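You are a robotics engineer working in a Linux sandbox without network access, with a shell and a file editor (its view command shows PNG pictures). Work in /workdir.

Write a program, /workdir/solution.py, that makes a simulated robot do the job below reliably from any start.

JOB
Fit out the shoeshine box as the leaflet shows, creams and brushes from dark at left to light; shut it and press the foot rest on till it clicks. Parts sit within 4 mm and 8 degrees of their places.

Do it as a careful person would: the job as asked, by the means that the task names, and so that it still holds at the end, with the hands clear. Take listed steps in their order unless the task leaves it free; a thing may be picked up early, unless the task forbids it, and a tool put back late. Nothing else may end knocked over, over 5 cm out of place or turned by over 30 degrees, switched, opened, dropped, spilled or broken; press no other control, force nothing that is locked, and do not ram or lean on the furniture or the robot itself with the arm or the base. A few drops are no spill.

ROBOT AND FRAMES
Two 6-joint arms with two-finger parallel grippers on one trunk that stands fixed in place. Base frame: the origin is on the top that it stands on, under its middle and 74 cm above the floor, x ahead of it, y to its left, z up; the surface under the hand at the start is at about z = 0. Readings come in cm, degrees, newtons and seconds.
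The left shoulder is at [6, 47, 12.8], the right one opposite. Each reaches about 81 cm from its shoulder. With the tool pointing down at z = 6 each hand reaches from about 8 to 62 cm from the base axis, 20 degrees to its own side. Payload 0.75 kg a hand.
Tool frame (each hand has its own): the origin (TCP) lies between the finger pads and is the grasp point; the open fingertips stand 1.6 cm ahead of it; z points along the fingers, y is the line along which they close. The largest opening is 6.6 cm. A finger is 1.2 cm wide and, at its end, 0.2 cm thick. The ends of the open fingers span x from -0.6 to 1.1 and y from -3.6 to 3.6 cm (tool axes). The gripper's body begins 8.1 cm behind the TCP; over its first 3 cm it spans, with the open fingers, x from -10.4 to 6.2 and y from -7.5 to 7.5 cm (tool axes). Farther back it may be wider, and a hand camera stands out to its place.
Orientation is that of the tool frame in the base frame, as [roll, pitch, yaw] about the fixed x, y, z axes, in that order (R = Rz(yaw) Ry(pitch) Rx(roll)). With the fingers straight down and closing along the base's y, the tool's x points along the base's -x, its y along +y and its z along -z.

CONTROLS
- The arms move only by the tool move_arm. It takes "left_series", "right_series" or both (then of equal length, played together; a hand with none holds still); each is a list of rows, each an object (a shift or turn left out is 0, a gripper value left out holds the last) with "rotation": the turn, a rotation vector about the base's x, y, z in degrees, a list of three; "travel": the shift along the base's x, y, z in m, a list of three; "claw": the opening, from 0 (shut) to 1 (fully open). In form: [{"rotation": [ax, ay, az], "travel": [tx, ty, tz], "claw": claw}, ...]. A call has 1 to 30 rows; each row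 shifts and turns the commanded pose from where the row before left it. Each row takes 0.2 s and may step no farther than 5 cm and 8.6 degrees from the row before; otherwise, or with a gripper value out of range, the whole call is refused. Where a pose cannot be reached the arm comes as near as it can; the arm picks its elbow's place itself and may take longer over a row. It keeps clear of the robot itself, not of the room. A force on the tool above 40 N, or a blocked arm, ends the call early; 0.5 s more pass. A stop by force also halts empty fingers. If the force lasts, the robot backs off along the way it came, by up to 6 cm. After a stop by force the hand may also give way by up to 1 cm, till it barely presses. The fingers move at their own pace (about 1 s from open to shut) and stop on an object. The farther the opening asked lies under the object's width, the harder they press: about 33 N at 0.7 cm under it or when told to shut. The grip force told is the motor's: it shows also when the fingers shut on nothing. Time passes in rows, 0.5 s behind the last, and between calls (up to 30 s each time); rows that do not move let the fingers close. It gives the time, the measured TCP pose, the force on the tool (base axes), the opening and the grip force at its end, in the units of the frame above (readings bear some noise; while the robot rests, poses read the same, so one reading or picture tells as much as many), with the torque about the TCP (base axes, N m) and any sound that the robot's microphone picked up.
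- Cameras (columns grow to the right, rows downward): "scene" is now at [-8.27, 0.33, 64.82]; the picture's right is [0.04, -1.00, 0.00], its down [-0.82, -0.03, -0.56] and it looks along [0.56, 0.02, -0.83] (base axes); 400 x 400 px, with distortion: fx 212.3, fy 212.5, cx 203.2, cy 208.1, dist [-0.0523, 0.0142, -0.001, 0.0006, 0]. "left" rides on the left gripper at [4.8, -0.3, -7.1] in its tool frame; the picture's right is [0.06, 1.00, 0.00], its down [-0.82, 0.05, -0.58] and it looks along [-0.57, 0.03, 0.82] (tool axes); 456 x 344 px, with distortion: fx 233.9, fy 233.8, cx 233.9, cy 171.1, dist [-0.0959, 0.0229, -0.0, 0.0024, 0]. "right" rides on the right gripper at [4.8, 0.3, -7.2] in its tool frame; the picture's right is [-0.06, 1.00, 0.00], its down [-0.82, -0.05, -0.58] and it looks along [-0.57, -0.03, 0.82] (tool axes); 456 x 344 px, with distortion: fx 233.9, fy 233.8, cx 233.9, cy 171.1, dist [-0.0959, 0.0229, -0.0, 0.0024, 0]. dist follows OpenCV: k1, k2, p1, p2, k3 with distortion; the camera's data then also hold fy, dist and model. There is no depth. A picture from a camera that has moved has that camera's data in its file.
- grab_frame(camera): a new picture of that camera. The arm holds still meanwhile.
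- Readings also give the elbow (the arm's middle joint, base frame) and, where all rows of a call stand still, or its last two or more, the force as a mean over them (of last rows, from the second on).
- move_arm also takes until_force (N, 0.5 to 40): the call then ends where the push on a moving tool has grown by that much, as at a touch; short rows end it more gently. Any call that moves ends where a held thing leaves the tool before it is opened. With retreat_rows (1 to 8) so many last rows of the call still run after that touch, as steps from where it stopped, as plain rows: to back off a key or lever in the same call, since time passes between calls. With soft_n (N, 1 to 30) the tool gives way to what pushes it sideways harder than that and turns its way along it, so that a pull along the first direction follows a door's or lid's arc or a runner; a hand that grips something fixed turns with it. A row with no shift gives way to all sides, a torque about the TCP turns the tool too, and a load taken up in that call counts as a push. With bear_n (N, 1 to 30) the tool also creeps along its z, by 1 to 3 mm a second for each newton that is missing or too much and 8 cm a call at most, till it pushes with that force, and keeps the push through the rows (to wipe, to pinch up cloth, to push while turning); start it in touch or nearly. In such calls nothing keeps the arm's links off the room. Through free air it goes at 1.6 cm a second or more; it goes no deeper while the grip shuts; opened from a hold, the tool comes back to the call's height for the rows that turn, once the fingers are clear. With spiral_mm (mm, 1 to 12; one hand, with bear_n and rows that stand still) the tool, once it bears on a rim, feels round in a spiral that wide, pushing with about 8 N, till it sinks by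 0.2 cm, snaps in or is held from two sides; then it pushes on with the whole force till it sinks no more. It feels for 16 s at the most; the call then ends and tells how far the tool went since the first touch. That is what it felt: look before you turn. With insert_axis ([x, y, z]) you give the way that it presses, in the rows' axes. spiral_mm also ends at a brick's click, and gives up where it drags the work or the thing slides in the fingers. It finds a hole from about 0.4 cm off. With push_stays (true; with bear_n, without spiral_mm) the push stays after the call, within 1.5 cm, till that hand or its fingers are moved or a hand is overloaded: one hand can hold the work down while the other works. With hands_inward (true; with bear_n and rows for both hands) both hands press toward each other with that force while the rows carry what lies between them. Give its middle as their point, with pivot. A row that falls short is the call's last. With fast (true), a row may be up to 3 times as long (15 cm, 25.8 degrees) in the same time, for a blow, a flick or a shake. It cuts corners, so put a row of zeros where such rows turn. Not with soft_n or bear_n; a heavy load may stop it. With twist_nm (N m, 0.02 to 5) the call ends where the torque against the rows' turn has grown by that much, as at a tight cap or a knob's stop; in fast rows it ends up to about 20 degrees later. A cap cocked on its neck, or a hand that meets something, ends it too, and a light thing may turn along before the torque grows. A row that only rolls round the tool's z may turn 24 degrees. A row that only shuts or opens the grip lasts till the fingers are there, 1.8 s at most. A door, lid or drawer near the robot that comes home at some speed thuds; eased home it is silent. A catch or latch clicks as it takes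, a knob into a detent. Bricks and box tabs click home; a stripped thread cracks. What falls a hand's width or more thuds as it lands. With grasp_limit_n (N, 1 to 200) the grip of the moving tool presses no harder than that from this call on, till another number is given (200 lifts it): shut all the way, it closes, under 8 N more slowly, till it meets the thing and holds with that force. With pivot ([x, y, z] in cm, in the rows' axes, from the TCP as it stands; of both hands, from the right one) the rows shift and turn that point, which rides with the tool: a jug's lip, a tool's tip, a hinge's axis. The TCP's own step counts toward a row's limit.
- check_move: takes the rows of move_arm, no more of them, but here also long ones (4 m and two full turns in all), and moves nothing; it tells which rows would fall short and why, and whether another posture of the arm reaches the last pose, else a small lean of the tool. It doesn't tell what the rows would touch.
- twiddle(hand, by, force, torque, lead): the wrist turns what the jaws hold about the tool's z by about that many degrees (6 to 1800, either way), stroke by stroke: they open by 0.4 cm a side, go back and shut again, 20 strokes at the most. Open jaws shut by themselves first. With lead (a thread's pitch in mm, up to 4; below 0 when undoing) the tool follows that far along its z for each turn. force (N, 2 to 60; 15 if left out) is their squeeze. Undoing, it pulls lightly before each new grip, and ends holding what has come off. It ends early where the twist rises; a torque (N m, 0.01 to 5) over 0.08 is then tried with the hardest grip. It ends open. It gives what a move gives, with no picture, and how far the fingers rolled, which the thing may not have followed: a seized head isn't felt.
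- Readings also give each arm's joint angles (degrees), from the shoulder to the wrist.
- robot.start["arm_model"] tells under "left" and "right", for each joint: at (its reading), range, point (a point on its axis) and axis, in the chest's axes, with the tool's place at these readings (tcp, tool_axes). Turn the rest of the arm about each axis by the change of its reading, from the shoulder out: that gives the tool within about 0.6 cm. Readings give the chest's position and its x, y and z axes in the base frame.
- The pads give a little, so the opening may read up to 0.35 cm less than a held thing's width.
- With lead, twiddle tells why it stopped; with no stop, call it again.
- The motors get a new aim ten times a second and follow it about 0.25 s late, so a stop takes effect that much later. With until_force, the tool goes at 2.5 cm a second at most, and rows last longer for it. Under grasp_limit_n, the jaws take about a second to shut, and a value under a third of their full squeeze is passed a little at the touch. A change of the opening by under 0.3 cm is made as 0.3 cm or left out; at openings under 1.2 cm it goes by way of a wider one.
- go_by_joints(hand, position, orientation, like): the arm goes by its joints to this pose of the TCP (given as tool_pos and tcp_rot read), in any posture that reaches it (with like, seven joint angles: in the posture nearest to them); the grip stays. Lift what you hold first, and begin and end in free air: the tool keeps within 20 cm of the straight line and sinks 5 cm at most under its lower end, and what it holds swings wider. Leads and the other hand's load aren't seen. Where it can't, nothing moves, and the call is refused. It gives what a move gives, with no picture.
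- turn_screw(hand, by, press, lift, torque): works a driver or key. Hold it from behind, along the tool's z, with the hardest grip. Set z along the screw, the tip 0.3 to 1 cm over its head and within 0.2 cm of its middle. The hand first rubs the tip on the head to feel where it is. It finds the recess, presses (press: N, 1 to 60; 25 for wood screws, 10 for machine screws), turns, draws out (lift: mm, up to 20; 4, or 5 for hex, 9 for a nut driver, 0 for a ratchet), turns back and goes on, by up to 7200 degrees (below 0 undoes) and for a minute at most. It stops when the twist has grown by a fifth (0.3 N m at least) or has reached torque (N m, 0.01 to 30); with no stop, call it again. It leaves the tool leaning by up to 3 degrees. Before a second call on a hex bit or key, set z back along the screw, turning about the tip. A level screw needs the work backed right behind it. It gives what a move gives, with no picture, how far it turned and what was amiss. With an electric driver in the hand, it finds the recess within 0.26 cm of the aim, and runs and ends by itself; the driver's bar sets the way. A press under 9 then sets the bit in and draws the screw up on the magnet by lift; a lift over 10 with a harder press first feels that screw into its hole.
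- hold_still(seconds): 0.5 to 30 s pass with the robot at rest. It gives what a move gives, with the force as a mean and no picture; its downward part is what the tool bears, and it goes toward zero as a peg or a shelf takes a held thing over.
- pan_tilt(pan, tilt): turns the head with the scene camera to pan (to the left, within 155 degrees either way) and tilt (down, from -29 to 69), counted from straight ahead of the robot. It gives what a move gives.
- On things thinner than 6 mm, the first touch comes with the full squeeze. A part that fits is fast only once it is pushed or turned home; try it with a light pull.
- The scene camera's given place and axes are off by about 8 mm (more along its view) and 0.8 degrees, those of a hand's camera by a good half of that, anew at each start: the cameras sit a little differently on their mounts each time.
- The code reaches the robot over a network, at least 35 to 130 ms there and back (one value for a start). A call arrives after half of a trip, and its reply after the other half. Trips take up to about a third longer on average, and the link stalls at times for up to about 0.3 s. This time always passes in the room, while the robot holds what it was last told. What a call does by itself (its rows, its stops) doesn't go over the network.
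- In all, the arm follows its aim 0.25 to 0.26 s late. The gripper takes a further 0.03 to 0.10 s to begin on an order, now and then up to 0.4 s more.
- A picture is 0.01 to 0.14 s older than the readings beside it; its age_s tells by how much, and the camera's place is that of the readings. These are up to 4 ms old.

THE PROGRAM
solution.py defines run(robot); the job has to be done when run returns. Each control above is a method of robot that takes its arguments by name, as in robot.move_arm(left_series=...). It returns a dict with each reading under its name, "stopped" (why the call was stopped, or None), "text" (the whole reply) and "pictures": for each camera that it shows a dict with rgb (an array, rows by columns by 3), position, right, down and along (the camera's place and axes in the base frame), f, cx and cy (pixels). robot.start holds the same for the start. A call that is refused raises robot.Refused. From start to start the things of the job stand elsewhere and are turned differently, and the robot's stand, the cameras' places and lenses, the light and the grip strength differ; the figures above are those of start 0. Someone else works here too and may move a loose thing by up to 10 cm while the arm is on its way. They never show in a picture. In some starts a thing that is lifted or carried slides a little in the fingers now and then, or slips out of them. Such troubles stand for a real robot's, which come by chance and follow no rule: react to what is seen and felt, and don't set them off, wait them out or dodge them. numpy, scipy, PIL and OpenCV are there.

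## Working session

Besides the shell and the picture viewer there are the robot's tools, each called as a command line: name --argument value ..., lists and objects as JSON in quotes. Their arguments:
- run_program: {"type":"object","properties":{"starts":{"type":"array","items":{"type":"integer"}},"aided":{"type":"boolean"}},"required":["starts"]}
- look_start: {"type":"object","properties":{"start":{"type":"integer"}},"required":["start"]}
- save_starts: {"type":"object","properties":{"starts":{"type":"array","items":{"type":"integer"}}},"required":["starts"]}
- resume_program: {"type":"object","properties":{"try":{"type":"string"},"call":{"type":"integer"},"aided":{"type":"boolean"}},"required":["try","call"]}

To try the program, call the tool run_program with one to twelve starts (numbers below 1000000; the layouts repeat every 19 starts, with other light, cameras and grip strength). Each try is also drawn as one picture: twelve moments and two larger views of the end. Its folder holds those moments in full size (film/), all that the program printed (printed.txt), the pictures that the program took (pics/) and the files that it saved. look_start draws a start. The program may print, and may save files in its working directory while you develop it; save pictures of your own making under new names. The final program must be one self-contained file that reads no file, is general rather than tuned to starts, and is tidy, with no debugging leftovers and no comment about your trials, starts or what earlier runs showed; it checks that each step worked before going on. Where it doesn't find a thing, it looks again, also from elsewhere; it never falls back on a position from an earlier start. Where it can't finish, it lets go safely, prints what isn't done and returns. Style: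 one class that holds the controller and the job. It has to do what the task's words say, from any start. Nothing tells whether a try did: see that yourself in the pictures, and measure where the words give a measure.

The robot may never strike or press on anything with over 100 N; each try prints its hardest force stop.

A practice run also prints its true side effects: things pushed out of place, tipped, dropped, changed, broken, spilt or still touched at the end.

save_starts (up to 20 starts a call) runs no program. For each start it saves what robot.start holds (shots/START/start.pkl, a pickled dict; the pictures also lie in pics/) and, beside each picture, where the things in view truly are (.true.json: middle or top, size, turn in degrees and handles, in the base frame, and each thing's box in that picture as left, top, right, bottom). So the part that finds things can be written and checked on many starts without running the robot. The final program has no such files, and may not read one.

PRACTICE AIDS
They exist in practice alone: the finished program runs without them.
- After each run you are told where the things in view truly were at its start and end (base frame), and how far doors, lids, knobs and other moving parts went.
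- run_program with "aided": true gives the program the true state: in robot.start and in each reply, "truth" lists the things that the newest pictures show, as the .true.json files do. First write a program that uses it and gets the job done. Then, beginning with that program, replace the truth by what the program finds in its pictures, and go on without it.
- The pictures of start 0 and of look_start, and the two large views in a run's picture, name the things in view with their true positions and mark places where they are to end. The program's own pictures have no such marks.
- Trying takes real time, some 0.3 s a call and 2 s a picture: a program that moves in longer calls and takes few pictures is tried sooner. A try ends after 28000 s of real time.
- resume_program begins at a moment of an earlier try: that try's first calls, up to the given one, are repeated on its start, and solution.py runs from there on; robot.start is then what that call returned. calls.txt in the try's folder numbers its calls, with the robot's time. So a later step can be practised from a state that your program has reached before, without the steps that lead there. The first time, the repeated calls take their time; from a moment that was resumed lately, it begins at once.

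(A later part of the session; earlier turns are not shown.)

run_program --starts '[116,111,101]' --aided true

```text
start 116: the program ran to its end; ended at 450 s after 246 calls; force stops 0; side effects: none; picture: runs/038_start116/film.png
truly, at the start (base frame, cm): long divider middle [63.0, -1.0, 2.9], turned 90.0 degrees; short divider middle [39.0, 21.0, 2.9], turned 90.0 degrees; short divider middle [39.0, 26.0, 2.9], turned 90.0 degrees; short divider middle [39.0, 31.0, 2.9], turned 90.0 degrees; black shoe cream middle [49.0, 30.5, 3.5], turned 90.0 degrees; brown shoe cream middle [49.0, 38.5, 3.5], turned 90.0 degrees; white shoe cream middle [49.0, 22.5, 3.5], turned 90.0 degrees; black shine brush middle [63.2, 37.5, 2.6], turned 90.0 degrees; cream shine brush middle [56.0, 37.5, 2.6], turned 90.0 degrees; round dauber middle [56.5, 21.0, 5.5], turned 90.0 degrees; round dauber middle [56.5, 27.0, 5.5], turned 90.0 degrees; shoe horn middle [39.0, 39.0, 6.2], turned 90.0 degrees; shoeshine lid middle [50.5, -29.8, 3.7], turned 180.0 degrees; foot rest middle [63.3, 23.1, 2.3], turned 90.0 degrees; shoeshine box leaflet middle [20.1, -6.0, 13.3], turned 96.0 degrees; shoeshine box middle [47.0, -0.2, 4.6], turned 90.0 degrees
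truly, at the end (base frame, cm): long divider middle [47.0, -0.6, 3.7], turned 90.0 degrees; short divider middle [43.1, -4.5, 3.7], turned 90.0 degrees; short divider middle [43.1, 3.5, 3.7], turned 90.0 degrees; short divider middle [50.9, -0.6, 3.7], turned 90.0 degrees; black shoe cream middle [43.1, -8.6, 4.3], turned -92.0 degrees; brown shoe cream middle [49.0, 38.5, 3.5], turned 90.0 degrees; white shoe cream middle [49.0, 22.5, 3.5], turned 90.0 degrees; black shine brush middle [63.2, 37.5, 2.6], turned 90.0 degrees; cream shine brush middle [56.0, 37.5, 2.6], turned 90.0 degrees; round dauber middle [56.5, 21.0, 5.5], turned 90.0 degrees; round dauber middle [56.5, 27.0, 5.5], turned 90.0 degrees; shoe horn middle [39.0, 39.0, 6.2], turned 90.0 degrees; shoeshine lid middle [50.5, -29.8, 3.7], turned 180.0 degrees; foot rest middle [63.3, 23.1, 2.3], turned 90.0 degrees; shoeshine box middle [47.0, -0.2, 4.6], turned 90.0 degrees; blue work board middle [50.5, 4.0, 1.6], turned 90.0 degrees

start 111: the program ran to its end; ended at 738 s after 398 calls; force stops 0; side effects: none; picture: runs/038_start111/film.png
truly, at the start (base frame, cm): long divider middle [63.0, -1.0, 2.9], turned 90.0 degrees; short divider middle [39.0, 21.0, 2.9], turned 90.0 degrees; short divider middle [39.0, 26.0, 2.9], turned 90.0 degrees; short divider middle [39.0, 31.0, 2.9], turned 90.0 degrees; black shoe cream middle [49.0, 30.5, 3.5], turned 90.0 degrees; brown shoe cream middle [49.0, 38.5, 3.5], turned 90.0 degrees; white shoe cream middle [49.0, 22.5, 3.5], turned 90.0 degrees; black shine brush middle [63.2, 37.5, 2.6], turned 90.0 degrees; cream shine brush middle [56.0, 37.5, 2.6], turned 90.0 degrees; round dauber middle [56.5, 21.0, 5.5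], turned 90.0 degrees; round dauber middle [56.5, 27.0, 5.5], turned 90.0 degrees; shoe horn middle [39.0, 39.0, 6.2], turned 90.0 degrees; shoeshine lid middle [50.5, -29.8, 3.7], turned 180.0 degrees; foot rest middle [63.3, 23.1, 2.3], turned 90.0 degrees; shoeshine box leaflet middle [20.3, 1.3, 13.3], turned 86.0 degrees; shoeshine box middle [47.0, -0.2, 4.6], turned 90.0 degrees
truly, at the end (base frame, cm): long divider middle [47.0, -0.5, 3.7], turned 90.0 degrees; short divider middle [43.0, 3.5, 3.7], turned 90.0 degrees; short divider middle [43.2, -4.5, 3.7], turned 90.0 degrees; short divider middle [51.0, -0.5, 3.7], turned 90.0 degrees; black shoe cream middle [43.2, -8.5, 4.3], turned -141.0 degrees; brown shoe cream middle [49.0, 38.5, 3.5], turned 90.0 degrees; white shoe cream middle [49.0, 22.5, 3.5], turned 90.0 degrees; black shine brush middle [63.2, 37.5, 2.6], turned 90.0 degrees; cream shine brush middle [56.0, 37.5, 2.6], turned 90.0 degrees; round dauber middle [56.5, 21.0, 5.5], turned 90.0 degrees; round dauber middle [56.5, 27.0, 5.5], turned 90.0 degrees; shoe horn middle [39.0, 39.0, 6.2], turned 90.0 degrees; shoeshine lid middle [50.5, -29.8, 3.7], turned 180.0 degrees; foot rest middle [63.3, 23.1, 2.3], turned 90.0 degrees; shoeshine box middle [47.0, -0.2, 4.6], turned 90.0 degrees; blue work board middle [50.5, 4.0, 1.6], turned 90.0 degrees
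Setback: the fingers missed the short divider
Setback: the fingers missed the short divider

start 101: the program ran to its end; ended at 599 s after 338 calls; force stops 0; side effects: none; picture: runs/038_start101/film.png
truly, at the start (base frame, cm): long divider middle [63.0, -1.0, 2.9], turned 90.0 degrees; short divider middle [39.0, 21.0, 2.9], turned 90.0 degrees; short divider middle [39.0, 26.0, 2.9], turned 90.0 degrees; short divider middle [39.0, 31.0, 2.9], turned 90.0 degrees; black shoe cream middle [49.0, 30.5, 3.5], turned 90.0 degrees; brown shoe cream middle [49.0, 38.5, 3.5], turned 90.0 degrees; white shoe cream middle [49.0, 22.5, 3.5], turned 90.0 degrees; black shine brush middle [63.2, 37.5, 2.6], turned 90.0 degrees; cream shine brush middle [56.0, 37.5, 2.6], turned 90.0 degrees; round dauber middle [56.5, 21.0, 5.5], turned 90.0 degrees; round dauber middle [56.5, 27.0, 5.5], turned 90.0 degrees; shoe horn middle [39.0, 39.0, 6.2], turned 90.0 degrees; shoeshine lid middle [50.5, -29.8, 3.7], turned 180.0 degrees; foot rest middle [63.3, 23.2, 2.3], turned 90.0 degrees; shoeshine box leaflet middle [19.2, 3.2, 13.3], turned 94.0 degrees; shoeshine box middle [47.0, -0.2, 4.6], turned 90.0 degrees
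truly, at the end (base frame, cm): long divider middle [46.9, -0.5, 3.7], turned 90.0 degrees; short divider middle [43.0, 3.5, 3.7], turned -90.0 degrees; short divider middle [43.0, -4.5, 3.7], turned -90.0 degrees; short divider middle [50.8, -0.5, 3.7], turned 90.0 degrees; black shoe cream middle [43.0, -8.5, 4.3], turned 148.0 degrees; brown shoe cream middle [49.0, 38.5, 3.5], turned 90.0 degrees; white shoe cream middle [49.0, 22.5, 3.5], turned 90.0 degrees; black shine brush middle [63.2, 37.5, 2.6], turned 90.0 degrees; cream shine brush middle [56.0, 37.5, 2.6], turned 90.0 degrees; round dauber middle [56.5, 21.0, 5.5], turned 90.0 degrees; round dauber middle [56.5, 27.0, 5.5], turned 90.0 degrees; shoe horn middle [39.0, 39.0, 6.2], turned 90.0 degrees; shoeshine lid middle [50.5, -29.8, 3.7], turned -180.0 degrees; foot rest middle [63.3, 23.1, 2.3], turned 90.0 degrees; shoeshine box middle [46.9, -0.2, 4.6], turned 90.0 degrees; blue work board middle [50.5, 4.0, 1.6], turned 90.0 degrees
```

```bash
cd /workdir; grep -n -B16 "## Setback" runs/038_start111/dev.txt | cut -c1-190 | head -50
```

```text
219-  look 228 right box 0.54 | q 0.40 [ 0.01 -0.01  2.81 -0.3   0.09  0.07] bad: []
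220-  look 229 left box 0.66 | q 0.87 [ 0.04 -0.03  2.79 -0.59  0.06  0.02] bad: []
221-    wiggle 230 [-0.01 -0.05  2.17 -0.61  0.17 -0.2 ] F [-1.1, 0.9, -0.9] 0.49
222-    wiggle 231 [-0.   -0.    1.53 -0.63  0.18  0.16] F [-1.5, 1.3, -0.6] 0.49
223-    wiggle 232 [-0.03 -0.07  0.71 -0.51  0.09  0.06] F [1.1, -2.9, 0.7] 0.49
224-    wiggle 233 [ 0.04  0.03  0.08 -0.71  0.18 -0.13] F [0.9, 0.6, -1.9] 0.49
225-  felt True h 0.12 box [47.3   0.01  0.7 ]
226-  look 236 right box 0.55 | q 0.66 [ 0.04  0.01  0.13 -0.07 -0.62  0.08] bad: []
227-  look 237 left box 0.65 | q 0.64 [ 0.08  0.02  0.08 -0.11 -0.39 -0.03] bad: []
228-  sits True 0.21 [ 0.08  0.02  0.08 -0.11 -0.39 -0.03]
229-STEP 3 short divider call 237 clock 445.5 cpu 40
230- plan left 7.08 p[42.4 31.6  3.7] z[-0.5  -0.05 -0.87] cam[-0.9 -0.1  0.5] [-17.  34.  83. -11.  91. -20.]
231-  look 240 scene box 0.71 | None None bad: []
232-  look 241 left box None | q 0.44 [38.93 31.5   0.89  0.04 -0.05 90.45] bad: []
233-  look 243 left box None | q 0.75 [38.92 31.5   0.89  0.04 -0.05 90.51] bad: []
234-  shut 245 left 2.1
235:## Setback: the fingers missed the short divider
--
237-RECOVER 246
238- forget 249 short divider [38.9 31.5  0.9  0.  -0.  90.5]
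239-  look 250 scene box 0.70 | None None bad: []
240-  look 253 left box 0.68 | None None bad: []
241-  look 255 left box 0.73 | None None bad: []
242-  hint [38.9 31.5  2.9]
243-  look 257 left box 0.65 | None None bad: []
244- adopt 257 left short divider [38.9 31.5  0.9 -0.  -0.  90.6] together sc87 c[38.9 31.5  2.9] tilt 0 TRUE [([39.0, 31.0, 2.9], 0)]
245-STEP 3 short divider call 257 clock 486.1 cpu 49
246- plan left 7.39 p[42.4 31.6  3.7] z[-0.5  -0.05 -0.87] cam[-0.9 -0.1  0.5] [-17.  34.  83. -11.  91. -20.]
247-  look 260 scene box 0.71 | None None bad: []
248-  look 261 left box None | q 0.70 [38.94 31.49  0.9  -0.01 -0.01 90.52] bad: []
249-  look 263 left box None | q 0.72 [38.93 31.5   0.9  -0.01  0.   90.58] bad: []
250-    before [42.34 31.69  3.54] side [-1. -1.  1. -1. -1.  1.]
251-    nudged 265 by [ 0.03 -0.07  0.12] tcp [42.33 31.65  3.57] side [-1.   -1.    0.56 -1.    0.01  0.36] F [4.8, -1.3, -1.0]
252-  shut 266 left 2.09
253:## Setback: the fingers missed the short divider
```

```bash
cd /workdir && grep -h -E "before|nudged" runs/038_start116/dev.txt runs/038_start101/dev.txt | cut -c1-130 | head -44
```

```text
    before [38.72 30.8   4.66] side [ 1.  1. -1.  1. -1. -1.]
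    nudged 149 by [0.08 0.09 0.08] tcp [38.91 30.79  4.7 ] side [ 1.    0.81 -1.   -1.   -1.    1.  ] F [-2.5, 0.7, 0.1]
    before [38.91 30.79  4.7 ] side [ 1.    0.81 -1.   -1.   -1.    1.  ]
    nudged 150 by [-0.07  0.1   0.04] tcp [38.94 30.81  4.71] side [ 1.    0.38 -0.58 -1.   -1.    1.  ] F [-0.6, -0.5, 0.0]
    before [38.94 30.81  4.71] side [ 1.    0.38 -0.58 -1.   -1.    1.  ]
    nudged 151 by [-0.09  0.08  0.04] tcp [38.9  30.82  4.69] side [ 1.   -0.05 -0.1  -1.   -1.    1.  ] F [-0.7, 0.0, -1.8]
    before [62.51 -9.48  4.38] side [ 1.  1. -1. -1. -1.  1.]
    nudged 35 by [ 0.02 -0.05  0.12] tcp [62.46 -9.48  4.37] side [-1.    0.93 -1.   -1.    1.    1.  ] F [-1.6, 0.5, 0.3]
    before [62.46 -9.48  4.37] side [-1.    0.93 -1.   -1.    1.    1.  ]
    nudged 36 by [ 0.07 -0.05  0.13] tcp [62.48 -9.45  4.67] side [-1.  1. -1. -1.  1.  1.] F [-7.8, -2.3, 1.6]
    before [62.48 -9.45  4.67] side [-1.  1. -1. -1.  1.  1.]
    nudged 37 by [ 0.05 -0.08 -0.11] tcp [62.49 -9.45  4.66] side [-1.    1.   -1.   -0.82  1.    0.5 ] F [-6.3, -1.3, 1.4]
    before [35.82 25.73  4.91] side [ 1.  1. -1.  1. -1. -1.]
    nudged 85 by [-0.09  0.08 -0.06] tcp [35.87 25.71  4.93] side [ 0.89  0.81 -0.39  1.   -1.   -1.  ] F [-2.4, 1.0, 0.8]
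    before [35.87 25.71  4.93] side [ 0.89  0.81 -0.39  1.   -1.   -1.  ]
    nudged 86 by [-0.13  0.1  -0.08] tcp [35.94 25.69  4.97] side [ 0.61  0.57  0.4   1.   -1.   -1.  ] F [-0.6, 0.9, 0.8]
    before [35.94 25.69  4.97] side [ 0.61  0.57  0.4   1.   -1.   -1.  ]
    nudged 87 by [-0.19  0.11 -0.11] tcp [35.85 25.45  5.02] side [-1.    0.29  1.    1.   -0.2  -1.  ] F [1.8, -1.1, 0.5]
    before [40.48  5.51 16.98] side [ 1.  1. -1.  1. -1.  1.]
    nudged 100 by [-0.15  0.02 -0.09] tcp [40.37  5.63 16.98] side [ 1.    0.93 -0.42  1.   -0.57 -1.  ] F [-1.0, -2.1, 1.2]
    before [40.37  5.63 16.98] side [ 1.    0.93 -0.42  1.   -0.57 -1.  ]
    nudged 101 by [-0.06 -0.07 -0.09] tcp [40.34  5.67 17.  ] side [ 0.94  0.86  0.17  1.    0.32 -1.  ] F [-0.4, -0.5, 1.5]
    before [40.34  5.67 17.  ] side [ 0.94  0.86  0.17  1.    0.32 -1.  ]
    nudged 102 by [-0.03 -0.1  -0.11] tcp [40.23  5.61 16.97] side [-1.    0.83  0.74 -1.    1.    0.24] F [0.9, 1.1, 0.9]
    before [38.1  20.66  4.14] side [-1.  1.  1. -1. -1.  1.]
    nudged 175 by [ 0.27  0.06 -0.07] tcp [38.16 20.82  3.88] side [ 1.    1.    0.07 -0.27 -0.26  1.  ] F [-1.1, 0.0, 0.7]
    before [38.16 20.82  3.88] side [ 1.    1.    0.07 -0.27 -0.26  1.  ]
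    nudged 176 by [ 0.23 -0.07  0.15] tcp [38.21 20.98  3.75] side [ 1.    1.   -1.   -0.07  1.    1.  ] F [-4.2, 1.5, 0.1]
    before [38.21 20.98  3.75] side [ 1.    1.   -1.   -0.07  1.    1.  ]
    nudged 177 by [ 0.19 -0.21  0.25] tcp [38.5  20.77  3.95] side [-1.    1.   -1.   -0.45  1.   -1.  ] F [-3.2, 3.3, 0.7]
    before [38.25 30.79  4.8 ] side [ 1.  1. -1.  1. -1. -1.]
    nudged 241 by [-0.13  0.05 -0.03] tcp [38.14 30.62  4.82] side [-1.    0.76 -0.46  0.22  1.   -1.  ] F [-0.7, 0.8, 1.1]
    before [38.14 30.62  4.82] side [-1.    0.76 -0.46  0.22  1.   -1.  ]
    nudged 242 by [-0.04  0.19 -0.05] tcp [38.34 30.78  4.83] side [ 1.    0.48  0.25  1.   -1.   -0.69] F [0.7, -1.4, -0.1]
    before [38.34 30.78  4.83] side [ 1.    0.48  0.25  1.   -1.   -0.69]
    nudged 243 by [-0.2   0.07 -0.06] tcp [38.16 30.62  4.81] side [-1.    0.15  1.    1.    1.   -1.  ] F [2.3, -2.4, -0.1]
    before [48.49 30.51  4.23] side [ 1.  1.  1.  1. -1. -1.]
    nudged 274 by [ 0.01 -0.1   0.18] tcp [48.43 30.45  4.23] side [-1.    0.87  0.43  1.    1.   -1.  ] F [-1.0, 0.2, 0.0]
    before [48.43 30.45  4.23] side [-1.    0.87  0.43  1.    1.   -1.  ]
    nudged 275 by [ 0.07 -0.05  0.18] tcp [48.3  30.5   4.18] side [-1.    0.79 -0.25  0.16  1.   -0.24] F [-2.5, 1.9, -0.8]
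    before [48.3  30.5   4.18] side [-1.    0.79 -0.25  0.16  1.   -0.24]
    nudged 276 by [ 0.18 -0.1   0.22] tcp [48.28 30.52  4.23] side [-1.    0.98 -1.   -1.    1.    0.99] F [-2.8, 2.1, -0.9]
    before [47.96 -9.49 18.77] side [ 1.  1.  1. -1. -1. -1.]
    nudged 316 by [-0.01  0.05 -0.2 ] tcp [47.95 -9.49 18.54] side [ 1.    1.    1.   -0.68 -1.   -1.  ] F [1.4, 0.2, 1.7]
```

```bash
cd /workdir && cat build.sh && wc -l src/*.py && grep -n "picking_cost" -r src | head
```

```text
#!/bin/bash
# build.sh [dev 'CKPT=None;LAST=13;SKIP=()']
cd /workdir; cat src/[a-y]_*.py > solution.py
if [ "$1" = dev ]; then echo "CKPT=None;RECOVER=False;LAST=13;SKIP=();DROPS=();EXP=None;$2" >> solution.py; cat src/z_dev.py >> solution.py; fi
python3 -m py_compile solution.py && wc -l solution.py
   129 src/a_geo.py
   261 src/b_model.py
   230 src/c_vision.py
   270 src/d_find.py
   248 src/e_plan.py
   484 src/f_job.py
   197 src/g_move.py
   568 src/h_skill.py
   124 src/z_dev.py
  2511 total
src/e_plan.py:151:def picking_cost(arm, tools, widths, obstacles, rise):
src/h_skill.py:42:        costs, tools = zip(*(picking_cost(arm, T @ table.poses, table.widths, self.bodies(thing), lift)
```

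```bash
cd /workdir && cat src/e_plan.py
```

```text
# ---------------------------------------------------------------- planning

def handling(turns, pinches, gate=0.0, entries=((0, 0),), drops=(0.1,), tilts=(0,), awkward=np.inf):
    """How a kind of part is handled.

    turns: in how many ways, about its z, it may be put in; only round parts have a choice.
    pinches: the places where it can be held.
    gate: the height over its seat at which it enters a groove or hole.
    entries: ways to pass the box's rim with room to spare, as a shift away from the wall and a turn.
    drops, tilts: the heights and the tilts about y at which it may be let go; it lands toward its tilt.
    awkward: the cost of a plan from which on the part is first set down in a better place."""
    releases = [(pose(turn(1, tilt), (-0.02 * tilt, 0, drop + 2 * np.radians(abs(tilt)))),
                 drop * (0.3 if gate else 1) + 0.04 * abs(tilt))
                for drop in drops for tilt in tilts]
    return SimpleNamespace(turns=pose(turn(2, np.arange(turns) * 360 / turns)), pinches=pinches,
                           gate=gate, entries=entries, releases=releases, awkward=awkward)


def pinch(axis, width, ys, zs, cost=0.0, xs=(0,), depth=0.0):
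    """Points where the fingers close along a part's axis, their tips reaching this much deeper than usual."""
    return SimpleNamespace(axis=axis, width=width, points=spots(xs, ys, zs), cost=cost, depth=depth)


FALLEN = 3.0  # the cost of a pinch that is meant for a part that has fallen over
JAR = handling(24, [pinch(0, 4.7, [0], [4.3], 0.1), pinch(0, 4.64, [0], [2.4]), pinch(0, 4.64, [0], [0.9], FALLEN)],
               drops=(0.1, 0.5))
BRUSH = handling(1, [pinch(0, 4, (-3.6, -2.4, -1.2, 0, 1.2, 2.4, 3.6), [2.7]),
                     pinch(2, 3.4, (-3, 0, 3), [1.7], FALLEN)],
                 drops=(0.1, 0.5, 0.9), tilts=(0, -3, 3, -6, 6, -9, 9))
HANDLING = {
    "long divider": handling(1, [pinch(0, 0.6, (-10.5, -9, -7.5, -6.5, 6.5, 7.5, 9, 10.5), (2, 2.8)),
                                 pinch(2, 4, (-10, -6.5, -2, 2, 6.5, 10), [2], FALLEN)],
                             gate=4.1, entries=((0, -15), (0, 15)), drops=(0.1, 1.5)),
    "short divider": handling(1, [pinch(0, 0.6, (-2.6, -1.3, 0, 1.3, 2.6), (2, 2.8)),
                                  pinch(2, 4, (-2, 0, 2), [2], FALLEN, (-0.55, 0.55))],
                              gate=4.1, entries=((0.7, 0),), drops=(0.1, 1.5)),
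    "black cream": JAR, "brown cream": JAR, "white cream": JAR,
    "black brush": BRUSH, "cream brush": BRUSH,
    "lid": handling(1, [pinch(0, 4, (-1, 0, 1), [2.8])], gate=0.55, drops=(0,), awkward=1.5),
    "foot rest": handling(1, [pinch(0, 4, (-2.6, -1.8), [1.1]), pinch(0, 5.1, [2.3], [1.85], 1.2, depth=1),
                              pinch(0, 5.1, [2.3], [1.85], 1.4, depth=0.4), pinch(2, 2.1, (0, 2), [1.05], FALLEN)],
                          gate=1.05, drops=(0.3,)),
    "dauber": handling(24, [pinch(0, 2.5, [0], [6.9]), pinch(0, 1.2, [0], [4], 0.5)], gate=2.2, drops=(0, 0.7)),
    "shoe horn": handling(1, [pinch(1, 0.4, [0], (3.5, 5, 6.5, 8, 9.2)), pinch(0, 3, (-0.65, 0.65), [2], FALLEN)],
                          gate=3.2, drops=(0, 1.2)),
}
# The leaflet's steps: the part, what it sits on, and its place there.
STEPS = (
    ("long divider", "box", at(0, 0, 0.8)),
    ("short divider", "box", at(-3.9, -4, 0.8, 90)),
    ("short divider", "box", at(-3.9, 4, 0.8, 90)),
    ("short divider", "box", at(3.9, 0, 0.8, 90)),
    ("black cream", "box", at(-3.9, -8, 0.8)),
    ("brown cream", "box", at(-3.9, 0, 0.8)),
    ("white cream", "box", at(-3.9, 8, 0.8)),
    ("black brush", "box", at(3.9, -6.1, 0.8)),
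    ("cream brush", "box", at(3.9, 6.1, 0.8)),
    ("lid", "box", at(0, 0, 6.85)),
    ("foot rest", "lid", at(0, 0, 4.45)),
    ("dauber", "box", at(-3.2, 14.9, 0.8)),
    ("dauber", "box", at(3.2, 14.9, 0.8)),
    ("shoe horn", "box", at(0, -14.85, 0.8)),
)
LID_STEP = [kind for kind, _, _ in STEPS].index("lid")
LARGE = ("board", "leaflet", "box", "lid")
WANTED = Counter(["board", "leaflet", "box"] + [kind for kind, _, _ in STEPS])

LOWEST = np.array([-170, -60, 27, -168, 12, -168])
HIGHEST = np.array([170, 67, 150, 168, 108, 168])
EASY = np.array([10, 6, 14, 15, 15, 15])  # a joint this far inside its range costs nothing
LEVERS = np.array([1, 1, 0.8, 0.35, 0.35, 0.25])  # cm that the hand moves for a degree
ARM_ROOM, PALM_ROOM = (1.0, 3.0), (0.7, 2.2)  # the least room, and ample room
STANDOFF = 6.0
HANDOVER_COST = 2.5
# How the hand may differ from a true grasp, and at what cost.
SKEWS = ([(at(yaw=side * angle), cost) for angle, cost in ((0, 0), (5, 1), (10, 3), (15, 6)) for side in (-1, 1)][1:]
         + [(pose(turn(axis, angle), 0.4 * Z), 4.0) for axis in (0, 1) for angle in (-8, 8)])


def strain(room, least, ample):
    """Nothing with ample room, 1 with the least that is allowed, infinite below that."""
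    return np.where(room < least, np.inf, (np.maximum(ample - room, 0) / (ample - least)) ** 2)


def posture_cost(q):
    return strain(np.minimum(q - LOWEST, HIGHEST - q), 0, EASY).sum(-1)


def in_range(q, start):
    """Whether joint angles keep to their ranges, or at least get no worse than at the start."""
    return ((q > np.minimum(LOWEST - 5, start - 1)) & (q < np.maximum(HIGHEST + 3, start + 1))).all(-1)


def arm_clearance(obstacles, upper, fore):
    return np.minimum(clearance(obstacles, upper, UPPER_BALLS, ARM_ROOM[1]),
                      clearance(obstacles, fore, FORE_BALLS, ARM_ROOM[1]))


def reach_cost(arm, stations, width, obstacles, finger_room):
    """The cost of the worst of some tool poses, for many such sets (the first index is the station's)."""
    q = solve(arm, np.array(stations))
    leaps = np.abs(np.diff(q, axis=0)).max((0, 2), initial=0) > 45
    costs = posture_cost(q) + np.where(leaps, np.inf, 0)
    width = np.broadcast_to(width, q.shape[1])
    for angles, cost in zip(q, costs):
        left = np.isfinite(costs).all(0)
        cost[left] += strain(arm_clearance(obstacles, *links(arm, angles[left])[:2]), *ARM_ROOM)
        for room in (PALM_ROOM, finger_room):
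            left = np.isfinite(costs).all(0)
            balls = PALM_BALLS if room is PALM_ROOM else finger_balls(width[left])
            cost[left] += strain(clearance(obstacles, links(arm, angles[left])[2], balls, room[1]), *room)
    return costs.max(0)


@lru_cache(maxsize=None)
def grasps(kind):
    """Tool poses in the part's frame that hold it, with their widths and costs."""
    poses, widths, costs, body = [], [], [], SHAPES[kind]
    for hold in HANDLING[kind].pinches:
        facing = np.roll(np.eye(3), hold.axis - 1, 0) @ turn(1, np.arange(0, 360, 10))
        for point in hold.points:
            for flip in (0, 180):
                poses += list(pose(facing @ turn(2, flip), point) @ at(*(hold.depth * Z - PINCH)))
                widths += [hold.width] * len(facing)
                costs += [hold.cost + 0.08 * norm(point - body.centre)] * len(facing)
    poses, widths, costs, itself = np.array(poses), np.array(widths), np.array(costs), [(body, at())]
    keep = ((clearance(itself, poses, finger_balls(widths + 0.7), 1) > 0.25)
            & (clearance(itself, poses, PALM_BALLS, 2) > 1))
    return SimpleNamespace(poses=poses[keep], widths=widths[keep], costs=costs[keep])


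@lru_cache(maxsize=None)
def all_grasps(kind):
    """The same for each of the turns in which the part may be put in."""
    table, turns = grasps(kind), HANDLING[kind].turns
    return SimpleNamespace(poses=(turns[:, None] @ table.poses).reshape(-1, 4, 4),
                           widths=np.tile(table.widths, len(turns)), costs=np.tile(table.costs, len(turns)))


def varied(poses, costs, count, gap=2.5):
    """The indices of some cheap tool poses that differ from each other."""
    return spaced(apply(poses, np.array([PINCH, PINCH, PINCH, (2, 0, -6)])).reshape(-1, 12), costs, count, gap)


def backed(T, length):
    return T @ at(z=-length)


def picking_cost(arm, tools, widths, obstacles, rise):
    """For each tool pose, the least cost of picking there, and the pose, a little askew if need be."""
    best, where = np.full(len(tools), np.inf), tools.copy()
    pinches = apply(tools, PINCH[None])[:, 0]
    for skew, extra in SKEWS:
        k = np.nonzero(best > extra)[0]
        T = shifted(skew @ shifted(tools[k], -pinches[k]), pinches[k])
        stations = [T, backed(T, STANDOFF / 2), backed(T, STANDOFF), shifted(T, rise * Z)]
        cost = extra + reach_cost(arm, stations, widths[k] + 0.6, obstacles, (0.15, 0.9))
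        better = cost < best[k]
        best[k[better]], where[k[better]] = cost[better], T[better]
    return best, where


def placing_cost(arm, kind, seat, rise, grips, widths, obstacles):
    """For each grip, the least cost of putting the part on its seat, and the pose to let go in."""
    turns = HANDLING[kind].turns
    best, where = np.full(len(grips), np.inf), np.zeros((len(grips), 4, 4))
    for release, extra in HANDLING[kind].releases:
        tools = ((release @ turns)[:, None] @ grips).reshape(-1, 4, 4)
        stations = [seat @ shifted(tools, height * Z) for height in np.array([0, 0.4, 1]) * (rise - release[2, 3])]
        cost = extra + reach_cost(arm, stations, np.tile(widths + 0.4, len(turns)), obstacles, (0.05, 0.6))
        cost = cost.reshape(len(turns), -1)
        better = cost.min(0) < best
        best[better], where[better] = cost.min(0)[better], (release @ turns)[cost.argmin(0)][better]
    return best, where


def sharing_cost(grip, width, others, widths):
    """The cost of a second hand taking hold beside a first that then draws back."""
    first = [(body, backed(grip, back)) for back in (0, STANDOFF)
             for body in (fingers_shape(round(width + 1, 1)), link_shape(PALM))]
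    cost = np.zeros(len(others))
    for back in (0, STANDOFF):
        left = np.isfinite(cost)
        cost[left] += strain(clearance(first, backed(others[left], back), PALM_BALLS, 3.5), 1.5, 3.5)
        left = np.isfinite(cost)
        fingers = finger_balls(widths[left] + 1.2)
        cost[left] += strain(clearance(first, backed(others[left], back), fingers, 1.5), 0.5, 1.5)
    return cost


@lru_cache(maxsize=None)
def sharing_row(kind, k):
    """For each grasp of a kind, the cost of sharing the part with grasp k."""
    table, every = grasps(kind), all_grasps(kind)
    costs = sharing_cost(table.poses[k], table.widths[k], every.poses, every.widths)
    return costs.reshape(-1, len(table.poses)).min(0)


def relay_cost(kind, onward):
    """For each grasp, the cost of handing over to another hand whose grasps cost this much."""
    table = grasps(kind)
    rows = [onward[k] + sharing_row(kind, k) for k in varied(table.poses, onward, 12, 4)]
    return HANDOVER_COST + table.costs + np.min(rows + [np.full(len(onward), np.inf)], 0)


@lru_cache(maxsize=1)
def attitudes():
    return Rotation.random(1500, random_state=0).as_matrix()


def meeting(body, giver, grip, taker, other, places, obstacles):
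    """The least cost of a hand-over at one of some places, and the part's pose there."""
    parts = pose(attitudes()[:, None], places).reshape(-1, 4, 4) @ at(*-(grip[:3, 3] + other[:3, 3]) / 2)
    sides = [(arm, np.array([parts @ G, backed(parts @ G, STANDOFF)])) for arm, G in ((giver, grip), (taker, other))]
    ease = 0.02 * parts[:, 2, 3] + 0.002 * angle_between(parts[:, :3, 2], Z)
    few = np.argsort(ease + sum(posture_cost(solve(arm, tools)).sum(0) for arm, tools in sides))[:150]
    cost = ease[few] + sum(reach_cost(arm, tools[:, few], WIDEST, obstacles, (3, 5)) for arm, tools in sides)
    cost += strain(clearance(obstacles, parts[few], outline(body), 4), 2, 4)
    return cost.min(), parts[few[cost.argmin()]]


def viewpoints(mount, target, distances, tilts):
    """Tool poses from which the hand's camera has a point in the free part of its picture."""
    toward = turn(2, np.arange(0, 360, 20))[:, None] @ turn(1, 180 - np.array(tilts))
    eyes = pose(toward, target).reshape(-1, 1, 4, 4) @ pose(position=-np.outer(distances, Z))
    return eyes.reshape(-1, 1, 4, 4) @ pose(turn(2, np.arange(0, 360, 20)) @ turn(0, -15)) @ inv(mount)


def resample(points, lengths, shares):
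    along = np.r_[0, np.cumsum(lengths + 1e-9)]
    return np.stack([np.interp(shares * along[-1], along, column) for column in points.T], -1)


def best_route(arm, routes, load, obstacles):
    """Of some routes through joint space with the same ends, the roomiest short one."""
    lengths = norm(np.diff(routes, axis=1) * LEVERS)
    count = int(lengths.sum(1).max() / 2.5) + 8
    q = np.array([resample(route, steps, np.linspace(0, 1, count)) for route, steps in zip(routes, lengths)])
    upper, fore, tool = links(arm, q)
    cost = 0.02 * lengths.sum(1) + np.where(in_range(q, q[0, 0]).all(1), 0, np.inf)
    for room, least, ample in ((arm_clearance(obstacles, upper, fore), 1.2, ARM_ROOM[1]),
                               (clearance(obstacles, tool, PALM_BALLS, 4), 1.5, 4),
                               (clearance(obstacles, tool, load, 4), 1.5, 4)):
        least = min(least, room[0, [0, -1]].min() - 0.2)
        cost += strain(room, least, ample).mean(1) * lengths.sum(1) * 0.5
    return routes[cost.argmin()] if np.isfinite(cost.min()) else None
```

```bash
cd /workdir && sed -n 1,260p src/h_skill.py
```

```text
    # -------------------------------------------------------------- planning

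    def seat_of(self, step):
        _, support, place = STEPS[step]
        return self.place_of(self.thing(support)) @ place

    def rise_for(self, step):
        """How high over its seat a part is clear of the box."""
        kind, _, place = STEPS[step]
        return 9.6 - place[2, 3] if place[2, 3] < 1 else HANDLING[kind].gate + 2.2

    def lift_for(self, thing, T):
        """How far a part is lifted straight up from a pose: out of its stand, or out of the box."""
        box = self.thing("box")
        inside = (np.abs(apply(inv(self.place_of(box)) @ T, thing.body.centre)[0]) < box.body.half)[:2].all()
        return max(3.2, 10.5 - apply(T, thing.body.corners)[:, 2].min()) if inside else 3.2

    def whim(self, shape_of):
        """Random extra costs, so that a step that went wrong is tried in another way."""
        return self.random.uniform(0, 0.4 * self.setbacks, np.shape(shape_of))

    def placing(self, arm, thing, step, grips, widths):
        return placing_cost(arm, thing.kind, self.seat_of(step), self.rise_for(step), grips, widths,
                            self.bodies(thing))

    def way_costs(self, thing, step, starts):
        """For each arm and grasp: the cost of starting with it and getting the part to its seat."""
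        table, copies = grasps(thing.kind), len(HANDLING[thing.kind].turns)
        latest = [self.placing(arm, thing, step, table.poses, table.widths)[0] + table.costs for arm in self.arms]
        totals = starts + np.tile(latest, copies)
        for passes in range(1, 4):
            if totals.min() < starts.min() + passes * HANDOVER_COST + 0.5:
                break
            latest = [relay_cost(thing.kind, costs) for costs in latest[::-1]]
            totals = np.minimum(totals, starts + np.tile(latest, copies))
        return totals + self.whim(totals)

    def plan_pick(self, thing, step, T):
        """The arm and the grasp with which a part gets from a pose to a step's seat, if any, most easily."""
        table, lift = all_grasps(thing.kind), self.lift_for(thing, T)
        costs, tools = zip(*(picking_cost(arm, T @ table.poses, table.widths, self.bodies(thing), lift)
                             for arm in self.arms))
        costs = np.array(costs)
        totals = costs + table.costs + self.whim(costs) if step is None else self.way_costs(thing, step, costs)
        side, k = np.unravel_index(totals.argmin(), totals.shape)
        return SimpleNamespace(cost=totals.min(), thing=thing, arm=self.arms[side], grip=table.poses[k],
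                               width=table.widths[k], tool=inv(T) @ tools[side][k], lift=lift)

    def plan_handover(self, thing, step):
        """Where the other hand takes over the held part, and with which grasp."""
        table, giver, grip = all_grasps(thing.kind), thing.parent, inv(thing.local)
        sharing = sharing_cost(grip, giver.width, table.poses, table.widths)
        costs = self.way_costs(thing, step, np.array([sharing + (np.inf if arm is giver else 0)
                                                      for arm in self.arms])).min(0)
        places = apply(self.place_of(self.thing("box")), np.array(spots((-6, 1), (-8, 0, 8), (17, 22))))
        best = SimpleNamespace(cost=np.inf)
        for k in varied(table.poses, costs, 20):
            if costs[k] + 0.7 < best.cost:
                extra, part = meeting(thing.body, giver, grip, giver.other, table.poses[k], places, self.bodies(thing))
                if costs[k] + extra < best.cost:
                    best = SimpleNamespace(cost=costs[k] + extra, part=part, thing=thing, arm=giver.other,
                                           grip=table.poses[k], tool=table.poses[k], width=table.widths[k])
        return best

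    # ---------------------------------------------------------------- skills

    def take_hold(self, plan):
        """Bring the fingers around a part, shut them, and make sure that they hold it."""
        arm, thing, planned = plan.arm, plan.thing, plan.thing.local

        def aim(back):
            return backed(self.place_of(thing) @ plan.tool, back)

        self.set_opening(arm, self.opening_for(aim(0), plan.width, self.obstacles(arm, thing)))
        self.travel(arm, solve(arm, aim(STANDOFF)))
        if not self.is_arm(thing.parent):
            self.look(self.head)
        for back in (STANDOFF / 2, 0):
            self.loosen(thing, lying(thing.body, self.place_of(thing), (0.1, 0.1, 0.03, 0.3, 0.3, 0.8)))
            self.look(arm.eye, thing)
            self.check_scene()
            if self.is_arm(thing.parent) and has_slid(thing, planned, 1.6):
                raise RuntimeError(f"the {thing.kind} has slid in the fingers")
            self.glide(arm, aim(back))
        flat = np.ptp(apply(self.place_of(thing), thing.body.corners)[:, 2]) < 1 and thing.parent is None
        for allowed in (1.8, 1.0, 0.7):
            error = (apply(aim(0), PINCH) - apply(arm.pose, PINCH))[0]
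            if norm(error) > allowed:
                self.glide(arm, backed(arm.pose, STANDOFF / 2))
                raise RuntimeError(f"the fingers do not get around the {thing.kind}")
            if norm(error) > 0.15:
                self.nudge(arm, 0.8 * error)
        if flat:
            self.nudge(arm, -0.6 * Z)
        held = inv(arm.pose) @ self.place_of(thing)
        self.set_opening(arm, 0)
        if not max(plan.width - 0.5, 0.12) < arm.width < plan.width + 0.4:
            self.set_opening(arm, min(max(plan.width, arm.width) + 1, WIDEST))
            raise RuntimeError(f"the fingers missed the {thing.kind}")
        return held

    def attach(self, plan, held):
        """The pads have centred the part and turned it square to them."""
        arm, thing = plan.arm, plan.thing
        middle, closing = apply(held @ plan.grip, PINCH)[0], (held @ plan.grip)[:3, 1]
        square = motion(np.r_[0, 0, 0, np.degrees(np.cross(closing, Y))])
        thing.local = shifted(square @ shifted(held, -middle), middle * (1, 0, 1))
        self.reset(thing, arm, thing.local, in_hand(thing, 0.12, 2, 0.7))
        arm.held, arm.grip_width, self.clicked = thing, arm.width, False

    def handiest(self, kind, step=None):
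        """The cheapest plan for any of the loose parts of a kind."""
        loose = [thing for thing in self.things if thing.kind == kind and thing.step is None]
        return min((self.plan_pick(thing, step, self.place_of(thing)) for thing in loose), key=lambda plan: plan.cost)

    def fetch(self, step):
        """Take a part for a step; if it lies awkwardly, it is first set down elsewhere."""
        kind = STEPS[step][0]
        plan = self.handiest(kind, step)
        if plan.cost >= HANDLING[kind].awkward:
            self.set_down(self.pick_up(self.handiest(kind), step).parent, step)
            self.recover()
            plan = self.handiest(kind, step)
        return self.pick_up(plan, step)

    def pick_up(self, plan, step):
        self.reached_for = plan.thing
        if np.isinf(plan.cost):
            raise RuntimeError(f"no way to get the {plan.thing.kind} to its place")
        self.park(plan.arm.other)
        self.attach(plan, self.take_hold(plan))
        self.reached_for = None
        self.lift(plan.arm, plan.lift)
        self.look(plan.arm.eye, plan.thing)
        if plan.thing.quality == 0:
            self.lift(plan.arm, 5)
            self.watch(plan.thing, step, [self.place_of(plan.thing)])
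        return plan.thing

    def carry(self, arm, target):
        """Bring the held part to a pose; it may slide in the fingers on the way."""
        self.travel(arm, solve(arm, target @ inv(arm.held.local)))
        self.loosen(arm.held, in_hand(arm.held, 0.2, 2.5, 0.15))

    def hand_over(self, thing, step):
        """Pass a part to the other hand, unless it is seen to have slid in the fingers."""
        giver, planned, plan = thing.parent, thing.local, self.plan_handover(thing, step)
        if np.isinf(plan.cost):
            self.set_down(giver, step)
            raise RuntimeError(f"no way to hand over the {thing.kind}")
        self.park(plan.arm)
        self.carry(giver, plan.part)
        self.look(giver.eye, thing)
        if self.setbacks or not thing.quality:
            self.watch(thing, step, [plan.part])
        if has_slid(thing, planned):
            return
        self.attach(plan, self.take_hold(plan))
        giver.held = None
        self.set_opening(giver, max(giver.width + 1.3, 1.5))
        self.glide(giver, backed(giver.pose, STANDOFF))
        self.look(giver.eye, thing)
        self.park(giver)

    def set_down(self, arm, step=None):
        """Put the held part on a free patch of the board, from where it can be taken to its seat."""
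        thing, count, board = arm.held, 10000, self.place_of(self.thing("board"))
        places = apply(board, self.random.uniform((-11, -37, 0.2), (11, 37, 1.5), (count, 3))) + BOARD_TOP * Z
        parts = pose(turn(2, self.random.uniform(0, 360, count))) @ self.random.choice(rests_of(thing.kind), count)
        parts = shifted(parts, places)
        tools, obstacles = parts @ inv(thing.local), self.bodies(thing) + [(BESIDE_BOARD, board)]
        overhang = (np.abs(apply(inv(board) @ parts, thing.body.corners)) - SHAPES["board"].half)[..., :2].max((1, 2))
        costs = (strain(clearance(obstacles[2:], parts, outline(thing.body, 40), 4), 0.7, 4)
                 + reach_cost(arm, [tools, shifted(tools, 6 * Z)], arm.width + 1, obstacles, (0.1, 0.8))
                 + 3 * places[:, 2] - parts[:, 2, 2] + 0.4 * np.maximum(overhang, 0))
        costs[np.argsort(costs)[300:]] = np.inf
        left = np.isfinite(costs)
        costs[left] += strain(gap_between(obstacles[2:-1], thing.body, parts[left], 2), 0.7, 2)
        choices = varied(tools, costs, 10, 9)
        if not len(choices):
            raise RuntimeError(f"no room to set down the {thing.kind}")
        if step is not None:
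            costs[choices] += [2 * min(self.plan_pick(thing, step, T).cost, 20) for T in parts[choices]]
        best = choices[costs[choices].argmin()]
        self.park(arm.other)
        self.carry(arm, shifted(parts[best], 6 * Z))
        self.glide(arm, tools[best])
        arm.held = None
        self.forget(thing)
        self.set_opening(arm, min(arm.width + 1.3, WIDEST))
        self.lift(arm, 6)

    def watch_posts(self, arm, thing, parts):
        """Poses for the free hand, the best first, from which its camera tells most about a held part."""
        hands = [(body, T @ inv(thing.local)) for T in parts
                 for body in (fingers_shape(round(arm.other.width + 1, 1)), link_shape(PALM))]
        obstacles = (self.obstacles(arm) + hands + [(thing.body, T) for T in parts]
                     + [(BESIDE_BOARD, self.place_of(self.thing("board")))])
        tools = viewpoints(arm.eye.local, apply(parts[0], thing.body.centre * 0.5)[0],
                           norm(thing.body.half) * 0.6 + np.array([13, 17, 22]), (25, 40, 55, 68))
        cost = reach_cost(arm, [tools.reshape(-1, 4, 4)], WIDEST, obstacles, (2.5, 4.5)).reshape(tools.shape[:2])
        cost += 0.002 * norm(solve(arm, tools) - arm.angles) + self.whim(cost)
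        tools, cost = tools[np.arange(len(cost)), cost.argmin(1)], cost.min(1)
        scene, choices = self.bodies(thing) + hands[:2], varied(tools, cost, 30, 5)
        slopes = np.vstack([adjoint(at(*-corner))[:3] for corner in foot_corners(thing.body)])
        known = np.linalg.inv(in_hand(thing, 0.3, 3, 1.5))
        totals = np.full(len(cost), np.inf)
        for k in choices:
            W = inv(tools[k] @ arm.eye.local)
            others = [(body, W @ T) for body, T in scene] + [(fingers_shape(WIDEST), inv(arm.eye.local))]
            edges = trace(arm.lens, thing.body, W @ parts[0], others)
            doubt = np.linalg.inv(known + (edges.jacobian.T * np.minimum(edges.length * 0.02, 0.2)) @ edges.jacobian)
            totals[k] = cost[k] + 15 * np.sqrt(np.trace(slopes @ doubt @ slopes.T) / 4)
        return tools[varied(tools, totals, 4, 12)]

    def watch(self, thing, step, parts):
        """Look at a held part from the side; the free hand stays where it can follow it to some poses."""
        arm = thing.parent
        self.set_opening(arm.other, WIDEST)
        for tool in self.watch_posts(arm.other, thing, parts):
            if self.route_to(arm.other, solve(arm.other, tool)) is not None:
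                self.travel(arm.other, solve(arm.other, tool))
                self.look_with_both(arm, thing)
                if thing.quality:
                    return
        self.set_down(arm, step)
        raise RuntimeError(f"the {thing.kind} is not to be made out in the fingers")

    def look_with_both(self, arm, thing):
        """Look from the side and from the hand that has the part; the view from the side counts."""
        self.look(arm.other.eye, thing, keen=True)
        quality, seen = thing.quality, thing.local
        self.look(arm.eye, thing)
        if quality is not None:
            thing.quality = quality
            if arm.held and has_slid(thing, seen):
                self.look(arm.other.eye, thing, keen=True)

    def jostle(self, thing):
        """A held part has touched its seat: it may have turned in the fingers, bent the arm and shoved the box."""
        self.loosen(thing, in_hand(thing, 0.05, 2))
        self.loosen(thing.parent, np.diag(0.3 * DRIFT))
        self.loosen(self.thing("box"), spread((0.15, 0.15, 0, 0, 0, 0.6)))

    def heights(self, thing, step):
        """How high over its seat the corners of a part's foot are."""
        return apply(inv(self.seat_of(step)) @ self.place_of(thing), foot_corners(thing.body))[:, 2]

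    def aim(self, thing, step, release, height):
        """The tool pose that holds a part at a height over its seat."""
        return self.seat_of(step) @ shifted(release, (height - release[2, 3]) * Z) @ inv(thing.local)

    def release_for(self, thing, step):
        """The pose, on its seat, in which the hand can let go of a part as it holds it, or None."""
        arm = thing.parent
        cost, release = self.placing(arm, thing, step, inv(thing.local)[None], np.array([arm.width + 0.1]))
        return release[0] if np.isfinite(cost[0]) else None

    def deliver(self, thing, step):
```

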